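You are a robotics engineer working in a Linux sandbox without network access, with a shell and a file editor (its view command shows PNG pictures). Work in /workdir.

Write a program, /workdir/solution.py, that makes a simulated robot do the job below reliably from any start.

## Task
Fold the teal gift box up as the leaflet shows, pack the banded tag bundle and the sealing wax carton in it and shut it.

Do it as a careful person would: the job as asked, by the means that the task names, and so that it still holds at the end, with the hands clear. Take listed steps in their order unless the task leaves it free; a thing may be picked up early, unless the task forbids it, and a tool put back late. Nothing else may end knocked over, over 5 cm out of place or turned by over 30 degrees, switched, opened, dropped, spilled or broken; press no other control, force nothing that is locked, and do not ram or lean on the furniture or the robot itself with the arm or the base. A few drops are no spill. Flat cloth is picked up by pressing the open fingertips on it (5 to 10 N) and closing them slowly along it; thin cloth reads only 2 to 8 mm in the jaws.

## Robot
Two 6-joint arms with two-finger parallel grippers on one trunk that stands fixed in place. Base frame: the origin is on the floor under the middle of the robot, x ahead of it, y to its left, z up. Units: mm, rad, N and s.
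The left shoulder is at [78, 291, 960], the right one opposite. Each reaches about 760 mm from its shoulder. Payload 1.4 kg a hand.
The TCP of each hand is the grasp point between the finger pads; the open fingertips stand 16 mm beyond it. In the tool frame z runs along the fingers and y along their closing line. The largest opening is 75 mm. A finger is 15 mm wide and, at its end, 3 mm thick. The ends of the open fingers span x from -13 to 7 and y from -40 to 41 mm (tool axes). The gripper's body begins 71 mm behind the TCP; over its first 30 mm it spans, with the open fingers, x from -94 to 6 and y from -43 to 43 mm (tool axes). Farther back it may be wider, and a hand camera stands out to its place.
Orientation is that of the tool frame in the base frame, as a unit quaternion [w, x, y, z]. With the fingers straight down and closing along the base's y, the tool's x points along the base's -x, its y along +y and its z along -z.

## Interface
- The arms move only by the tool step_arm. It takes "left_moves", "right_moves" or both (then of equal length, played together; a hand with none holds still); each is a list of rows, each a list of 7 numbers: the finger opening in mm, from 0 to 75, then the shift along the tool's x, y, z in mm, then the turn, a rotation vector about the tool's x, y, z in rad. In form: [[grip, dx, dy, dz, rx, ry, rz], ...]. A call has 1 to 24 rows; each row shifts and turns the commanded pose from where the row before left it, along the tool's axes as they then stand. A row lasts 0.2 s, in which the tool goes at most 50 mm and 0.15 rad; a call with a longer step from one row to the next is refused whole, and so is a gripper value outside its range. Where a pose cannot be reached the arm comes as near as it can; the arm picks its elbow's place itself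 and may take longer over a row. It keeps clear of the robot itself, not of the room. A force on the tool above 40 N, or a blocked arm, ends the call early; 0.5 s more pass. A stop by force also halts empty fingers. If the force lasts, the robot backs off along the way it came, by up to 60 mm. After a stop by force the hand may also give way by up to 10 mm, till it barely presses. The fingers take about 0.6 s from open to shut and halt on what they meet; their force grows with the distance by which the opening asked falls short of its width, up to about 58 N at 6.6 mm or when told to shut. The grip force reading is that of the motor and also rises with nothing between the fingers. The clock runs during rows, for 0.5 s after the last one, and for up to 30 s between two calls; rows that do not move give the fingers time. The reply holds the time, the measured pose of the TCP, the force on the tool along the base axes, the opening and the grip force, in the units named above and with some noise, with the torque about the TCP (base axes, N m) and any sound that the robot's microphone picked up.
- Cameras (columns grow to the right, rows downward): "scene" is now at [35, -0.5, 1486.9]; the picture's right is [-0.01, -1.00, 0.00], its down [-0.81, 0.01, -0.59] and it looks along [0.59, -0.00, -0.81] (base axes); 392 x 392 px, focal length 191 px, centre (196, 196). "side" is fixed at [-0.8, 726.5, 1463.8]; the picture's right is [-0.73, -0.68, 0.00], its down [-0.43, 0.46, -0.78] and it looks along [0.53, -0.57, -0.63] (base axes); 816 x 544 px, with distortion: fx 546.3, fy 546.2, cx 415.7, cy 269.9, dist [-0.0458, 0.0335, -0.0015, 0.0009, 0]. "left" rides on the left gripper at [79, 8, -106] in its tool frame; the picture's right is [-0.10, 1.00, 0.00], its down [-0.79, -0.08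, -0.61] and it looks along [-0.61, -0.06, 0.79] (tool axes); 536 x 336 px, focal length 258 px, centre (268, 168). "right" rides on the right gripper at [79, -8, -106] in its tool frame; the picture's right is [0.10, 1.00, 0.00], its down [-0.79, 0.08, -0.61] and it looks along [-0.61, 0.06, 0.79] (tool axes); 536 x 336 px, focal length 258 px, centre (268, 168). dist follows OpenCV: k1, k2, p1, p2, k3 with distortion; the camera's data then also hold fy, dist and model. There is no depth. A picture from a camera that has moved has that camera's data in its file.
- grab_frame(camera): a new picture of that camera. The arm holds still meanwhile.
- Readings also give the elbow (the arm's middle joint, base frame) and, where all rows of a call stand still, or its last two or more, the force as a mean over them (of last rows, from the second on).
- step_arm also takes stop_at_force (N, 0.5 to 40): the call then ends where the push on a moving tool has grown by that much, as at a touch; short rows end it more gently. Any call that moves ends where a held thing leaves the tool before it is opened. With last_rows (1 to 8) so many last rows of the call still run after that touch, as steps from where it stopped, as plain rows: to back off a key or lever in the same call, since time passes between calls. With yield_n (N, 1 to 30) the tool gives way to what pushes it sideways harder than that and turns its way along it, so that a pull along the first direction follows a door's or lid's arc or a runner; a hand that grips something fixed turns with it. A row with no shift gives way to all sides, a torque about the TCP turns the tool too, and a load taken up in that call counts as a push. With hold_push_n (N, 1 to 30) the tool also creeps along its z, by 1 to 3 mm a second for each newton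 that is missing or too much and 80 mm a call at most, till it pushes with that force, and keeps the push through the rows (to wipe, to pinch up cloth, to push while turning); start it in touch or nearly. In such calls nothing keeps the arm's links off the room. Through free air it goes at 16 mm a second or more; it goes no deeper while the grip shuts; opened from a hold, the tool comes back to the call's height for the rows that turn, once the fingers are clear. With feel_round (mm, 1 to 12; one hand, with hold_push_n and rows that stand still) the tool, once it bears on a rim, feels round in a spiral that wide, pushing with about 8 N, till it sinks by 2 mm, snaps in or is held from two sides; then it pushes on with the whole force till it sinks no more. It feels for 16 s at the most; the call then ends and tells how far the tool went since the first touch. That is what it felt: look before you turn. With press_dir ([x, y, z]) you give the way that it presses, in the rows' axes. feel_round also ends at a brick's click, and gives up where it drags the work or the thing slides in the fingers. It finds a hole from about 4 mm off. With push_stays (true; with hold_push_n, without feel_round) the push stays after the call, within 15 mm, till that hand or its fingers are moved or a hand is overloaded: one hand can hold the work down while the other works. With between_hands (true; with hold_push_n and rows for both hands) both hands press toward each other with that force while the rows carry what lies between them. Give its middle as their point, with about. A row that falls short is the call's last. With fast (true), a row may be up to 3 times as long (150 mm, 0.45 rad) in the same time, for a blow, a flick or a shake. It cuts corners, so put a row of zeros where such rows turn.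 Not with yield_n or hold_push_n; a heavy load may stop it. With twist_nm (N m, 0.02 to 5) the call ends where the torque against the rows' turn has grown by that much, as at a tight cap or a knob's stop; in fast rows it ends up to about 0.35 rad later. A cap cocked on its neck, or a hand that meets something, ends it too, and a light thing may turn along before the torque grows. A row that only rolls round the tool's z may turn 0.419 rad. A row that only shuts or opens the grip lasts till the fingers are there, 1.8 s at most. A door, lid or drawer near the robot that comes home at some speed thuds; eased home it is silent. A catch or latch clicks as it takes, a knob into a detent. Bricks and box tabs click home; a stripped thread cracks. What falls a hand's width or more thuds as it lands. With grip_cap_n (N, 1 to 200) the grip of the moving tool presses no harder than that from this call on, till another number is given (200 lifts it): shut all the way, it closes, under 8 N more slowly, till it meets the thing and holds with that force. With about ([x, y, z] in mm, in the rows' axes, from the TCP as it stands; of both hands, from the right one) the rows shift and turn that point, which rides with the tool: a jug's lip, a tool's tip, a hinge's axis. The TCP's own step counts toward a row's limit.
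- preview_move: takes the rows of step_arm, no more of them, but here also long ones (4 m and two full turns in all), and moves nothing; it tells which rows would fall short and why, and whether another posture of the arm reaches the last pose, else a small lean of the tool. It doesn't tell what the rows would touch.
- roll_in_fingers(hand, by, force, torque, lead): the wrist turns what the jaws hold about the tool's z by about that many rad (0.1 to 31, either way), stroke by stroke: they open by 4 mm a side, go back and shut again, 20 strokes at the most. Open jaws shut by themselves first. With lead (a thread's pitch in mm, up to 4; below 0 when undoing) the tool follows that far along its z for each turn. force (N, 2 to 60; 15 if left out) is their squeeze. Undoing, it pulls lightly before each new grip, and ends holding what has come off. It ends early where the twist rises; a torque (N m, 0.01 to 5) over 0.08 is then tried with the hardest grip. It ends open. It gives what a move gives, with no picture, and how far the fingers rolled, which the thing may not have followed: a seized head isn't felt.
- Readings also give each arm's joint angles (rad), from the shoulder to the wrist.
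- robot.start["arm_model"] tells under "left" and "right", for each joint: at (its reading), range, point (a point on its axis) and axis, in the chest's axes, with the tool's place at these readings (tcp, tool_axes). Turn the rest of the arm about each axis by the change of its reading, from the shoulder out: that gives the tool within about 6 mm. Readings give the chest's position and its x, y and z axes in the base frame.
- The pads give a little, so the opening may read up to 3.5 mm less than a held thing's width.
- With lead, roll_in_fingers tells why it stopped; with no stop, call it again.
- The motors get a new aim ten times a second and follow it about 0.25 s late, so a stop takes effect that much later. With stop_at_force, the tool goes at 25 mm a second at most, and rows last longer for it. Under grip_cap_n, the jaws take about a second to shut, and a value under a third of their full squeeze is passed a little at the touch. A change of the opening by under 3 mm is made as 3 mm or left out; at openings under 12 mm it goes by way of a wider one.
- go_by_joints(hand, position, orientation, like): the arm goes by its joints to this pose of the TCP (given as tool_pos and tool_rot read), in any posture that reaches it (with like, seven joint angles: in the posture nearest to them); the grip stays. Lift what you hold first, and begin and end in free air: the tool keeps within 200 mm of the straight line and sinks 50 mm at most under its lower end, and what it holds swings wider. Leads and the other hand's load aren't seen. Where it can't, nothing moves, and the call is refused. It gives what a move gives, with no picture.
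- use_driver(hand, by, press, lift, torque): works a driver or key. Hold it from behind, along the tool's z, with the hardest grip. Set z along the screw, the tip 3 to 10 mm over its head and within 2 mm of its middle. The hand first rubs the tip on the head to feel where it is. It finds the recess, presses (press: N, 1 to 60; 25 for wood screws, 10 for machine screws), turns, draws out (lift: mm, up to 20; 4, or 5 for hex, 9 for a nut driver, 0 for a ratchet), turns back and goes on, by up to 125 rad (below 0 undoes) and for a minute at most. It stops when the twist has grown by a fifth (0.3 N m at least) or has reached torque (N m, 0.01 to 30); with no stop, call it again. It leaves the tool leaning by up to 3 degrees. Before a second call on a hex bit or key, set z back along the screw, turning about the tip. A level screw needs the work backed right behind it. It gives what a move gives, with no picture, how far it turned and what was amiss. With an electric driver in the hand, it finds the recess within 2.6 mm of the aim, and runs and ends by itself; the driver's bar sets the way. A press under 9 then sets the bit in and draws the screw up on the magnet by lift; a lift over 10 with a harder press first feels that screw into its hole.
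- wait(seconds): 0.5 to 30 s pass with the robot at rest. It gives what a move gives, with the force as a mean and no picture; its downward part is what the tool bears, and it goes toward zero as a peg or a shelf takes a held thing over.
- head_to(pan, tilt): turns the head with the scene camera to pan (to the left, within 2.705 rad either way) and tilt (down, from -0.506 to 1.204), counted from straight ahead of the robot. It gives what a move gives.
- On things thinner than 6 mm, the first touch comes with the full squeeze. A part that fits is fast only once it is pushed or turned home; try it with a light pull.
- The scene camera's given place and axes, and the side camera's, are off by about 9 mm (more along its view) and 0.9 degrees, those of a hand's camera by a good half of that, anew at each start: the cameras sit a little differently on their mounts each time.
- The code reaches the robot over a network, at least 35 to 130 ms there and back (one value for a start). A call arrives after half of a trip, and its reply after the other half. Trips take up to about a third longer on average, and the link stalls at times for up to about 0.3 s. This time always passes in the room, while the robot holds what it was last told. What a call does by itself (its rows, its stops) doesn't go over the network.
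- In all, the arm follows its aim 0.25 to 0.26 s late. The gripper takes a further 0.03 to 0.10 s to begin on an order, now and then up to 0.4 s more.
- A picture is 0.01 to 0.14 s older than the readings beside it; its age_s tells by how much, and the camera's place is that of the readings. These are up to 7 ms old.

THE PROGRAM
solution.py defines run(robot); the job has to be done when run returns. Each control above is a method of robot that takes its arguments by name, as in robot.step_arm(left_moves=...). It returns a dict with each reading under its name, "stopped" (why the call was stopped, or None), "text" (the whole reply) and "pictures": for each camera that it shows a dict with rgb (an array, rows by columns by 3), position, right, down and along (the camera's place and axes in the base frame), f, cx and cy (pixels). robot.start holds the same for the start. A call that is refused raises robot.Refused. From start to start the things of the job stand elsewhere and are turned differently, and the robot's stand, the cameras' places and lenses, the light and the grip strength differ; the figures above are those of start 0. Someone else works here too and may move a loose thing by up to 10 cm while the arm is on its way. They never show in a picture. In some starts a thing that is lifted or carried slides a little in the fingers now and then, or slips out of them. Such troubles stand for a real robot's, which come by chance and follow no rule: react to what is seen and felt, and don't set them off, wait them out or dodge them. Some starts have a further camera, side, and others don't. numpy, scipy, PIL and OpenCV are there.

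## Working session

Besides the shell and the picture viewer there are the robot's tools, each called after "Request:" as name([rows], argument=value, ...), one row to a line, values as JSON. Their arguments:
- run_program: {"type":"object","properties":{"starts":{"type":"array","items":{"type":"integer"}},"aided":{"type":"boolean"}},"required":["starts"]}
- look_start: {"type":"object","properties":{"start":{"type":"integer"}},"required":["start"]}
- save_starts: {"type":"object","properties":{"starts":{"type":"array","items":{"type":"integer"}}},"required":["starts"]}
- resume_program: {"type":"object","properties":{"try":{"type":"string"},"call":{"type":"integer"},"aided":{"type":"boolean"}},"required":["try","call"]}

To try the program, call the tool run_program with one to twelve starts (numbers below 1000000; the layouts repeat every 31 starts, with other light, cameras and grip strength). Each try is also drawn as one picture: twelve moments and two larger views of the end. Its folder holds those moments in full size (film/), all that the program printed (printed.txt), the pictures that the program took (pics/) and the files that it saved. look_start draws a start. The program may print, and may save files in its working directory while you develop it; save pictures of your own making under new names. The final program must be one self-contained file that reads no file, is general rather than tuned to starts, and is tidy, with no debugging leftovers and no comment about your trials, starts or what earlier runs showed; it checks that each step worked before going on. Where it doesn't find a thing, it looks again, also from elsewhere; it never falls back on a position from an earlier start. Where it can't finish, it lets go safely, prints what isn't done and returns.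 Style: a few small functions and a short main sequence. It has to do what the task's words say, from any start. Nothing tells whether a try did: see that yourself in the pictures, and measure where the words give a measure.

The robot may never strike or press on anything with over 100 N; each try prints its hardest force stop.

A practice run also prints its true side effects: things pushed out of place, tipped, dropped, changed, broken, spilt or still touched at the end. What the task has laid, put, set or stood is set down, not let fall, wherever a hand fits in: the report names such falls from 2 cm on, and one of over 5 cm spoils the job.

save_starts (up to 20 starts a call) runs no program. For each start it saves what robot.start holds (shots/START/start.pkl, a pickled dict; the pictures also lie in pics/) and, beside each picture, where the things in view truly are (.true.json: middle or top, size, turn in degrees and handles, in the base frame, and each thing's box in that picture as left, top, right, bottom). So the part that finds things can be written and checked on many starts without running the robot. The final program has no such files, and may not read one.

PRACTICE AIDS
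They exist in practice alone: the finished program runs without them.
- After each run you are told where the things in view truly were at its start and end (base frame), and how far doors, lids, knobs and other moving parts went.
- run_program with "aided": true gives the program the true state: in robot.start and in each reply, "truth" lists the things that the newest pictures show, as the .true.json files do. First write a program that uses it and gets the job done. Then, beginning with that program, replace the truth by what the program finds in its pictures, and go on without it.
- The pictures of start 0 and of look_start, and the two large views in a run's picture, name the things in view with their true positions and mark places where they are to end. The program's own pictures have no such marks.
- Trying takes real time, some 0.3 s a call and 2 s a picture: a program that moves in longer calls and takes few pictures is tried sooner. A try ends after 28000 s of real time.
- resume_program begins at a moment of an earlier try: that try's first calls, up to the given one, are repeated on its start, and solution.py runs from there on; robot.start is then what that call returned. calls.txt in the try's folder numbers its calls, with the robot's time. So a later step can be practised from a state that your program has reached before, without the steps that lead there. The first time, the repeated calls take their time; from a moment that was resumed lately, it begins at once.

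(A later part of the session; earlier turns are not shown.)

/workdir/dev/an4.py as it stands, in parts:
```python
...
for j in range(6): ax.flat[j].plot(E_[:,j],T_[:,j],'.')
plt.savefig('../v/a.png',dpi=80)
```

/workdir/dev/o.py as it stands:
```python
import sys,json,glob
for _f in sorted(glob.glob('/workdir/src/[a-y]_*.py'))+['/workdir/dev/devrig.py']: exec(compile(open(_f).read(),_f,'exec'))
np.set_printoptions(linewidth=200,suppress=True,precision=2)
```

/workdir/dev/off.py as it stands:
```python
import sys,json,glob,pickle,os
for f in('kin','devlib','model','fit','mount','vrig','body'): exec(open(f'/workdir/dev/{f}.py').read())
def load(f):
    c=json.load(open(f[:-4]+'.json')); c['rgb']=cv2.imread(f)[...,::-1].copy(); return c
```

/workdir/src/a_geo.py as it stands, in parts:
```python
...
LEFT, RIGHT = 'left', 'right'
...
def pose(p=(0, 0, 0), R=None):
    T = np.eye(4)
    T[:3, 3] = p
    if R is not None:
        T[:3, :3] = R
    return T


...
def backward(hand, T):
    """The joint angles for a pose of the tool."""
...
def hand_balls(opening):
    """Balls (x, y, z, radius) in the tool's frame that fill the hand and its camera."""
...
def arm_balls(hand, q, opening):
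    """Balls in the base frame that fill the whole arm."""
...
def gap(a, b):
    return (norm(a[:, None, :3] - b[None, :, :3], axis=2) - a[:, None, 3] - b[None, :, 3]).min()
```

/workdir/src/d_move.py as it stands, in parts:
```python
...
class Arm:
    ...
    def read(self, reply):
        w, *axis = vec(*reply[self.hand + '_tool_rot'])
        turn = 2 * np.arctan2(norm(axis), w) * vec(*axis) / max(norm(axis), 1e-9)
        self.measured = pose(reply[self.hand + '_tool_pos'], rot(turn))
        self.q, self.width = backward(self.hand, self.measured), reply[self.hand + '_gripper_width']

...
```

Request:
run_program(starts=[30,61])

```text
start 30: the program ran to its end; ended at 22 s after 332 calls; force stops 0; side effects: none; picture: runs/019_start30/film.png
truly, at the start (base frame, mm): teal gift box middle [395.0, 179.0, 751.0], turned 14.0 degrees; banded tag bundle middle [471.0, -174.0, 764.0], turned -37.0 degrees; teal gift box inside top [395.0, 180.0, 753.0], turned 14.0 degrees; sealing wax carton middle [536.0, -98.0, 764.0], turned -44.0 degrees; teal gift box left side middle [279.0, 149.0, 751.0], turned to 0.0 degrees (shut 90.0, open 0.0); teal gift box left front ear middle [307.0, 40.0, 751.0], turned to -0.0 degrees (shut 90.0, open 0.0); teal gift box left back ear middle [252.0, 258.0, 751.0], turned to 0.0 degrees (shut 90.0, open 0.0); teal gift box front wall middle [422.0, 70.0, 751.0], turned to -0.0 degrees (shut 90.0, open 0.0); teal gift box wall top middle [430.0, 42.0, 751.0], turned to -0.0 degrees (shut 90.0, open 0.0); teal gift box back wall middle [368.0, 287.0, 751.0], turned to -0.0 degrees (shut 90.0, open 0.0); teal gift box inner wall middle [436.0, 14.0, 751.0], turned to -0.0 degrees (shut 90.0, open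 0.0); teal gift box right side middle [511.0, 208.0, 751.0], turned to 0.0 degrees (shut 90.0, open 0.0); teal gift box right front ear middle [538.0, 99.0, 751.0], turned to -0.0 degrees (shut 90.0, open 0.0); teal gift box left lid wing middle [235.0, 368.0, 751.0], turned to 0.0 degrees (shut 90.0, open 0.0); teal gift box right back ear middle [484.0, 316.0, 751.0], turned to 0.0 degrees (shut 90.0, open 0.0); teal gift box lid middle [342.0, 391.0, 751.0], turned to 0.0 degrees (shut 90.0, open 0.0)
truly, at the end (base frame, mm): teal gift box middle [395.0, 179.0, 751.0], turned 14.0 degrees; banded tag bundle middle [471.0, -174.0, 764.0], turned -37.0 degrees; teal gift box inside top [395.0, 180.0, 753.0], turned 14.0 degrees; sealing wax carton middle [536.0, -98.0, 764.0], turned -44.0 degrees; teal gift box back wall middle [368.0, 287.0, 751.0], turned to -0.0 degrees (shut 90.0, open 0.0); teal gift box right back ear middle [484.0, 316.0, 751.0], turned to 0.0 degrees (shut 90.0, open 0.0); teal gift box right side middle [511.0, 208.0, 751.0], turned to 0.0 degrees (shut 90.0, open 0.0); teal gift box lid middle [342.0, 391.0, 751.0], turned to 0.0 degrees (shut 90.0, open 0.0); teal gift box right lid wing middle [447.0, 421.0, 751.0], turned to 0.0 degrees (shut 90.0, open 0.0); teal gift box left back ear middle [252.0, 258.0, 751.0], turned to 0.0 degrees (shut 90.0, open 0.0); teal gift box left side middle [279.0, 149.0, 751.0], turned to 0.0 degrees (shut 90.0, open 0.0); teal gift box front wall middle [422.0, 70.0, 751.0], turned to -0.0 degrees (shut 90.0, open 0.0); teal gift box right front ear middle [538.0, 99.0, 751.0], turned to -0.0 degrees (shut 90.0, open 0.0); teal gift box wall top middle [430.0, 42.0, 751.0], turned to -0.0 degrees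 (shut 90.0, open 0.0); teal gift box left lid wing middle [235.0, 368.0, 751.0], turned to 0.0 degrees (shut 90.0, open 0.0); teal gift box inner wall middle [436.0, 14.0, 751.0], turned to -0.0 degrees (shut 90.0, open 0.0)
truly, parts that move: teal gift box left side turns from 90 (shut) to 0 (open) degrees: 0 at the start, 0 to 0 on the way, 0 at the end; teal gift box left front ear turns from 90 (shut) to 0 (open) degrees: -0 at the start, -0 to -0 on the way, -0 at the end; teal gift box left back ear turns from 90 (shut) to 0 (open) degrees: 0 at the start, 0 to 0 on the way, 0 at the end; teal gift box front wall turns from 90 (shut) to 0 (open) degrees: -0 at the start, -0 to -0 on the way, -0 at the end; teal gift box wall top turns from 90 (shut) to 0 (open) degrees: -0 at the start, -0 to -0 on the way, -0 at the end; teal gift box back wall turns from 90 (shut) to 0 (open) degrees: -0 at the start, -0 to -0 on the way, -0 at the end; teal gift box inner wall turns from 90 (shut) to 0 (open) degrees: -0 at the start, -0 to -0 on the way, -0 at the end; teal gift box right side turns from 90 (shut) to 0 (open) degrees: 0 at the start, 0 to 0 on the way, 0 at the end
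every row is in reach
left hand would fall short: row 24 (row 24: the arm would meet the robot's body; short by 10.0 mm and 0.0 rad; no clear posture reaches the last pose from here)
real 188

start 61: the program ran to its end; ended at 19 s after 332 calls; force stops 0; side effects: none; picture: runs/019_start61/film.png
truly, at the start (base frame, mm): teal gift box middle [395.0, 179.0, 751.0], turned 14.0 degrees; banded tag bundle middle [471.0, -174.0, 764.0], turned -37.0 degrees; teal gift box inside top [395.0, 180.0, 753.0], turned 14.0 degrees; sealing wax carton middle [536.0, -98.0, 764.0], turned -44.0 degrees; teal gift box left side middle [279.0, 149.0, 751.0], turned to 0.0 degrees (shut 90.0, open 0.0); teal gift box left front ear middle [307.0, 40.0, 751.0], turned to -0.0 degrees (shut 90.0, open 0.0); teal gift box left back ear middle [252.0, 258.0, 751.0], turned to 0.0 degrees (shut 90.0, open 0.0); teal gift box front wall middle [422.0, 70.0, 751.0], turned to -0.0 degrees (shut 90.0, open 0.0); teal gift box wall top middle [430.0, 42.0, 751.0], turned to -0.0 degrees (shut 90.0, open 0.0); teal gift box back wall middle [368.0, 287.0, 751.0], turned to -0.0 degrees (shut 90.0, open 0.0); teal gift box inner wall middle [436.0, 14.0, 751.0], turned to -0.0 degrees (shut 90.0, open 0.0); teal gift box right side middle [511.0, 208.0, 751.0], turned to 0.0 degrees (shut 90.0, open 0.0); teal gift box right front ear middle [538.0, 99.0, 751.0], turned to -0.0 degrees (shut 90.0, open 0.0); teal gift box left lid wing middle [235.0, 368.0, 751.0], turned to 0.0 degrees (shut 90.0, open 0.0); teal gift box right back ear middle [484.0, 316.0, 751.0], turned to 0.0 degrees (shut 90.0, open 0.0); teal gift box lid middle [342.0, 391.0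, 751.0], turned to 0.0 degrees (shut 90.0, open 0.0)
truly, at the end (base frame, mm): teal gift box middle [395.0, 179.0, 751.0], turned 14.0 degrees; banded tag bundle middle [471.0, -174.0, 764.0], turned -37.0 degrees; teal gift box inside top [395.0, 180.0, 753.0], turned 14.0 degrees; sealing wax carton middle [536.0, -98.0, 764.0], turned -44.0 degrees; teal gift box back wall middle [368.0, 287.0, 751.0], turned to -0.0 degrees (shut 90.0, open 0.0); teal gift box right back ear middle [484.0, 316.0, 751.0], turned to 0.0 degrees (shut 90.0, open 0.0); teal gift box right side middle [511.0, 208.0, 751.0], turned to 0.0 degrees (shut 90.0, open 0.0); teal gift box lid middle [342.0, 391.0, 751.0], turned to 0.0 degrees (shut 90.0, open 0.0); teal gift box right lid wing middle [447.0, 421.0, 751.0], turned to 0.0 degrees (shut 90.0, open 0.0); teal gift box left back ear middle [252.0, 258.0, 751.0], turned to 0.0 degrees (shut 90.0, open 0.0); teal gift box left side middle [279.0, 149.0, 751.0], turned to 0.0 degrees (shut 90.0, open 0.0); teal gift box front wall middle [422.0, 70.0, 751.0], turned to -0.0 degrees (shut 90.0, open 0.0); teal gift box right front ear middle [538.0, 99.0, 751.0], turned to -0.0 degrees (shut 90.0, open 0.0); teal gift box wall top middle [430.0, 42.0, 751.0], turned to -0.0 degrees (shut 90.0, open 0.0); teal gift box left lid wing middle [235.0, 368.0, 751.0], turned to 0.0 degrees (shut 90.0, open 0.0); teal gift box inner wall middle [436.0, 14.0, 751.0], turned to -0.0 degrees (shut 90.0, open 0.0)
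truly, parts that move: teal gift box left side turns from 90 (shut) to 0 (open) degrees: 0 at the start, 0 to 0 on the way, 0 at the end; teal gift box left front ear turns from 90 (shut) to 0 (open) degrees: -0 at the start, -0 to -0 on the way, -0 at the end; teal gift box left back ear turns from 90 (shut) to 0 (open) degrees: 0 at the start, 0 to 0 on the way, 0 at the end; teal gift box front wall turns from 90 (shut) to 0 (open) degrees: -0 at the start, -0 to -0 on the way, -0 at the end; teal gift box wall top turns from 90 (shut) to 0 (open) degrees: -0 at the start, -0 to -0 on the way, -0 at the end; teal gift box back wall turns from 90 (shut) to 0 (open) degrees: -0 at the start, -0 to -0 on the way, -0 at the end; teal gift box inner wall turns from 90 (shut) to 0 (open) degrees: -0 at the start, -0 to -0 on the way, -0 at the end; teal gift box right side turns from 90 (shut) to 0 (open) degrees: 0 at the start, 0 to 0 on the way, 0 at the end
left hand would fall short: row 19, 20, 21, 22, 23, 24 (row 19: the arm would meet the robot's body; short by 7.0 mm and 0.0 rad; no clear posture reaches the last pose from here)
left hand would fall short: row 20, 21, 22, 23, 24 (row 20: the arm would meet the robot's body; short by 8.0 mm and 0.0 rad; no clear posture reaches the last pose from here)
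real 175
```

```bash
cd /workdir; cat > dev/body2.py <<'E'
from o import *
import re
S=[]
for s in(30,61):
    for A,d,t in pickle.load(open(f'/workdir/runs/019_start{s}/prev.pkl','rb')):
        m=re.search(r'\(row (\d+): ([^;]*); short by ([\d.]+) mm and ([\d.]+)',t)
        if not m: S.append((pose(d*23)@A,'ok')); continue
        k=int(m[1])
        if k==1: continue
        S.append((pose(d*(k-1)-d/norm(d)*float(m[3]))@A,m[2]))
from collections import Counter
print(Counter(w for _,w in S))
def parts(T):
    q=backward(LEFT,T); b=arm_balls(LEFT,q,40); n=len(hand_balls(40)); return q,b[:n],b[n:]
def dist(b,X,Z0,Z1):
    return np.hypot(np.maximum(b[:,0]-X,0),np.maximum(np.maximum(Z0-b[:,2],b[:,2]-Z1),0))-b[:,3]
D=[(parts(T),w) for T,w in S if w=='ok' or 'body' in w]
from scipy.optimize import minimize
def G(p,h,a): return min(dist(h,*p[:3]).min(),dist(a[7:],*p[:3]).min())
def cost(p): return np.mean([np.log1p(((G(p,h,a)-p[3])/3)**2) for (q,h,a),w in D if w!='ok'])
r=minimize(cost,[150,870,893,15],method='Nelder-Mead'); p=r.x; print(p,r.fun)
g=np.array([G(p,h,a) for (q,h,a),w in D if w!='ok']); print('blocked',np.percentile(g,[0,5,25,50,75,90,95,100]))
g2=np.array([G(p,h,a) for (q,h,a),w in D if w=='ok']); print('ok',np.percentile(g2,[0,5,25,50]))
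for (q,h,a),w in D:
    if w!='ok' and G(p,h,a)>p[3]+10:
        b=np.vstack([h,a[14:]]); i=np.argmin(np.minimum(np.hypot(b[:,0]-60,b[:,1]-300)-b[:,3],999))
        print(round(G(p,h,a)),q,'base',round(np.hypot(b[i,0]-60,b[i,1]-300)-b[i,3]),b[i],'upper',round(gap(h,a[:7])),'fore',round(gap(h[h[:,3]==22],a[7:14])))
E
cd dev; python3 body2.py | head -50
```

```text
Counter({"the arm would meet the robot's body": 561, 'joint 6 at its end (1 is at the shoulder)': 41, 'ok': 29, 'joint 3 at its end (1 is at the shoulder)': 25, 'joint 3, 4 at its end (1 is at the shoulder)': 3, 'joint 4 at its end (1 is at the shoulder)': 1})
[168.2  786.25 863.68  -4.41] 1.317121410016203
blocked [-36.   -19.38 -10.74  -4.8   -1.96   1.45   6.59  62.7 ]
ok [-36.   -36.   -33.   -16.81]
8 [ 0.52 -0.32  2.56  0.74  1.48 -0.3 ] base 47 [129.4  299.51 959.92  22.  ] upper -6 fore 123
13 [-0.61 -0.04  2.62  0.52  1.48  1.55] base 148 [ 215.64  409.22 1047.73   42.  ] upper 104 fore 116
9 [-0.44  0.09  2.7   0.42  1.01  0.11] base 38 [118.31 284.83 914.42  22.  ] upper 6 fore 115
10 [ 0.78  0.01  2.59  0.37  1.61 -1.46] base 158 [ 202.08  159.19 1045.27   42.  ] upper 123 fore 120
63 [ 0.03 -0.12  2.5   0.66  1.41  0.04] base 61 [141.88 284.83 950.95  22.  ] upper 5 fore 121
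55 [ 0.16 -0.36  2.61  0.52  1.5   0.25] base 67 [133.93 250.97 940.68  22.  ] upper 15 fore 121
8 [-0.95  0.09  2.63  0.41  0.67 -0.24] base 53 [117.75 348.01 893.72  22.  ] upper 28 fore 124
7 [ 0.89  0.6   2.19  0.46  1.34 -1.17] base 235 [213.82 108.37 779.2   10.5 ] upper 200 fore 132
8 [ 0.35 -0.3   2.78  0.52  1.46 -1.73] base 98 [ 191.43  252.17 1055.96   42.  ] upper 62 fore 128
26 [0.47 0.15 2.46 0.81 2.03 0.39] base 61 [120.42 243.43 937.9   22.  ] upper 9 fore 129
13 [-0.18 -0.16  2.72  0.6   1.33  1.63] base 112 [183.7  335.91 889.18  17.  ] upper 70 fore 108
9 [ 1.11  0.4   2.26 -0.19  1.33 -1.06] base 247 [ 188.29   41.11 1011.97   42.  ] upper 222 fore 132
8 [ 1.    0.49  2.1   0.39  1.3  -1.04] base 276 [293.34 114.86 855.25  22.  ] upper 216 fore 133
46 [-0.12 -0.37  2.63  0.48  1.57  0.18] base 61 [142.08 285.17 931.67  22.  ] upper 11 fore 122
6 [ 0.94  0.18  2.73 -0.55  1.38 -1.19] base 141 [167.33 151.89 996.1   42.  ] upper 146 fore 131
9 [ 0.84  0.74  2.04  1.    1.67 -1.03] base 160 [199.48 217.95 772.49   2.  ] upper 163 fore 117
6 [-0.13 -0.18  2.65  0.66  1.56  0.47] base 60 [123.18 247.64 940.43  22.  ] upper 14 fore 121
6 [-0.37  0.57  2.51  0.45  1.67  1.43] base 113 [172.74 323.95 713.42   2.  ] upper 137 fore 127
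6 [ 1.1   0.6   1.83  0.78  1.57 -0.83] base 272 [272.42  97.1  915.14  22.  ] upper 199 fore 122
15 [ 1.23  0.61  1.69  1.04  1.98 -0.95] base 305 [272.5   52.06 997.64  22.  ] upper 184 fore 99
61 [-0.13 -0.23  2.56  0.57  1.38  0.17] base 64 [143.86 279.76 946.39  22.  ] upper 10 fore 120
33 [ 0.33 -0.1   2.53  0.72  1.75  0.41] base 66 [118.69 233.85 945.89  22.  ] upper 14 fore 125
20 [ 0.14  0.03  2.63  0.53  1.74 -0.15] base 43 [121.53 319.42 921.55  22.  ] upper 2 fore 120
47 [-0.13 -0.05  2.49  0.69  1.55  0.03] base 58 [139.74 305.12 950.51  22.  ] upper 2 fore 122
23 [-0.12  0.05  2.45  0.81  1.51  0.1 ] base 58 [139.67 293.47 964.15  22.  ] upper 2 fore 121
18 [-0.05 -0.43  2.79  0.33  1.   -0.05] base 41 [119.76 281.59 903.61  22.  ] upper 13 fore 120
15 [ 0.61  0.01  2.6   0.52  1.92 -0.04] base 49 [127.27 278.77 922.83  22.  ] upper 5 fore 120
8 [ 1.21  0.33  2.27  0.03  1.85 -0.83] base 242 [ 161.07   34.98 1030.6    42.  ] upper 203 fore 110
6 [ 1.04  0.84  2.25 -0.11  2.44 -0.54] base 180 [223.84 181.67 823.56  22.  ] upper 168 fore 90
14 [ 0.51 -0.28  2.62  0.67  1.73 -0.27] base 47 [127.7  311.43 953.88  22.  ] upper -4 fore 119
8 [-0.92 -0.23  2.72  0.59  0.97  0.45] base 64 [145.39 288.94 968.74  22.  ] upper 20 fore 104
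32 [-0.44 -0.1   2.51  0.66  1.57  0.02] base 59 [134.55 332.03 948.16  22.  ] upper 3 fore 122
12 [ 0.07  0.08  2.68  0.44  1.5  -0.09] base 29 [110.74 305.01 902.59  22.  ] upper 6 fore 122
8 [-0.07 -0.96  2.97  0.6   1.46 -1.52] base 9 [ 111.35  303.42 1062.3    42.  ] upper 9 fore 127
```

```bash
cd /workdir/dev; cat > body3.py <<'E'
exec(open('body2.py').read().split('from scipy')[0])
ims=[]
for y0,y1 in((-100,100),(100,220),(220,380),(380,600)):
    acc=np.zeros((500,400),np.float32)
    for (q,h,a),w in D:
        im=np.zeros((500,400),np.uint8)
        for b in np.vstack([h,a[14:]]):
            if y0<b[1]<y1: cv2.circle(im,(int(b[0]),int(1120-b[2])),int(b[3]),1,-1)
        acc+=im
    im=cv2.applyColorMap(np.uint8(np.clip(np.log1p(acc)*55,0,255)),cv2.COLORMAP_JET)
    for x in range(0,400,50): cv2.line(im,(x,0),(x,500),(255,255,255),1); cv2.putText(im,str(x),(x,495),0,.35,(255,255,255))
    for z in range(650,1120,50): cv2.line(im,(0,1120-z),(400,1120-z),(255,255,255),1); cv2.putText(im,str(z),(0,1118-z),0,.35,(255,255,255))
    ims.append(im)
cv2.imwrite('../v/a.png',np.hstack(ims))
E
python3 body3.py
```

```text
Counter({"the arm would meet the robot's body": 561, 'joint 6 at its end (1 is at the shoulder)': 41, 'ok': 29, 'joint 3 at its end (1 is at the shoulder)': 25, 'joint 3, 4 at its end (1 is at the shoulder)': 3, 'joint 4 at its end (1 is at the shoulder)': 1})
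```

View /workdir/v/a.png

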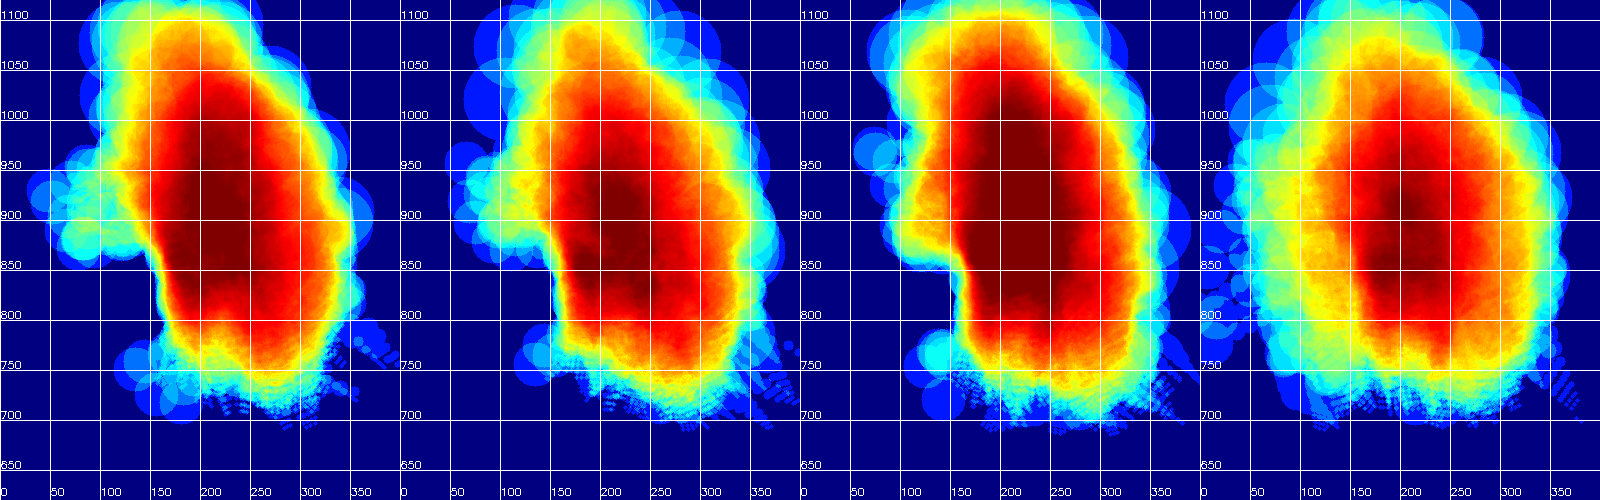

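```bash
cd /workdir/dev; cat > body4.py <<'E'
exec(open('body2.py').read().split('from scipy')[0])
def slab(b,X,Z0,Z1,Y): return norm(np.maximum(np.c_[b[:,0]-X,np.maximum(Z0-b[:,2],b[:,2]-Z1),abs(b[:,1])-Y],0),axis=1)-b[:,3]
def G(p,h,a):
    b=np.vstack([h,a[14:]]); foot=np.array([(60,300,z,45) for z in(880,920,960)])
    return slab(b,*p[:4]).min()-p[4],gap(h,np.vstack([a[:7],foot]))-p[5]
from scipy.optimize import minimize
B=[x for x,w in D if w!='ok']
def cost(p): return np.mean([np.log1p((min(G(p,h,a))/3)**2) for q,h,a in B[::2]])
r=minimize(cost,[150,815,845,430,12,8],method='Nelder-Mead',options=dict(maxfev=500)); p=r.x; print(p,r.fun)
g=np.array([G(p,h,a) for q,h,a in B]); print('blocked',np.percentile(g.min(1),[0,5,25,50,75,90,95,99,100]))
print('slab',np.percentile(g[g[:,0]<g[:,1],0],[5,50,90,95,99,100]),'self',np.percentile(g[g[:,0]>g[:,1],1],[5,50,90,95,99,100]))
print('ok',np.percentile([min(G(p,h,a)) for (q,h,a),w in D if w=='ok'],[0,5,25,50]))
E
python3 body4.py
```

```text
Counter({"the arm would meet the robot's body": 561, 'joint 6 at its end (1 is at the shoulder)': 41, 'ok': 29, 'joint 3 at its end (1 is at the shoulder)': 25, 'joint 3, 4 at its end (1 is at the shoulder)': 3, 'joint 4 at its end (1 is at the shoulder)': 1})
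[156.03 791.86 860.19 412.31   7.05  10.1 ] 1.0683784126445874
blocked [-23.22 -14.31  -5.58  -0.35   2.84   5.99   8.76  14.32  17.75]
slab [-13.46  -0.22   6.06   8.77  14.34  17.75] self [-16.35  -6.66   3.5    4.12   7.69   9.44]
ok [-9.82 -1.78 14.83 30.31]
```

```bash
cd /workdir
cat dev/lay.py; python3 -c "
import cv2;print(cv2.imread('/workdir/v/lay0.png').shape)"
```

```text
from off import *
ims=[]
for s in range(31):
    c=load(f'../shots/{s}/pics/000_scene.png'); T={}
    for f in glob.glob(f'../shots/{s}/pics/*.true.json'):
        for t in json.load(open(f))['things']: T[t['name']]=t
    k=4.; ys,xs=np.meshgrid(np.arange(750,-550,-k),np.arange(1050,50,-k)); P=np.dstack([xs,ys,xs*0+750])
    x=project(c,app(inv(cam_pose(c)),P.reshape(-1,3))).reshape(*xs.shape,2).astype(np.float32)
    im=cv2.remap(c['rgb'][...,::-1].copy(),x[...,0],x[...,1],cv2.INTER_LINEAR)
    px=lambda p:(int((750-p[1])/k),int((1050-p[0])/k))
    for y in(300,-300):
        for r,col in((485,(0,0,255)),(610,(255,0,0))): cv2.circle(im,px((60,y)),int(r/k),col,1)
    b=T['teal gift box']; o=[t for n,t in T.items() if 'board' in n or 'mat' in n or 'tray' in n]; print([n for n in T if 'teal' not in n and 'wax' not in n and 'tag' not in n],end=' '); o=o[0] if o else b; B=pose(b['centre'],Rz(np.radians(b['yaw'])))
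    cv2.putText(im,str(s),(3,20),0,.7,(0,0,0),2); ims.append(im)
    print(s,fmt(b['centre'][:2],0),b['yaw'],'board',fmt(o['centre'][:2],0),o['yaw'],'in box frame',fmt(app(inv(B),o['centre'])[:2],0),(o['yaw']-b['yaw'])%180, 'bundle',fmt(T['banded tag bundle']['centre'][:2],0),'wax',fmt(T['sealing wax carton']['centre'][:2],0))
ims.append(ims[0]*0)
cv2.imwrite('../v/lay0.png',np.vstack([np.hstack(ims[i:i+4]) for i in range(0,16,4)]))
cv2.imwrite('../v/lay1.png',np.vstack([np.hstack(ims[i:i+4]) for i in range(16,32,4)]))
(1000, 1300, 3)
```

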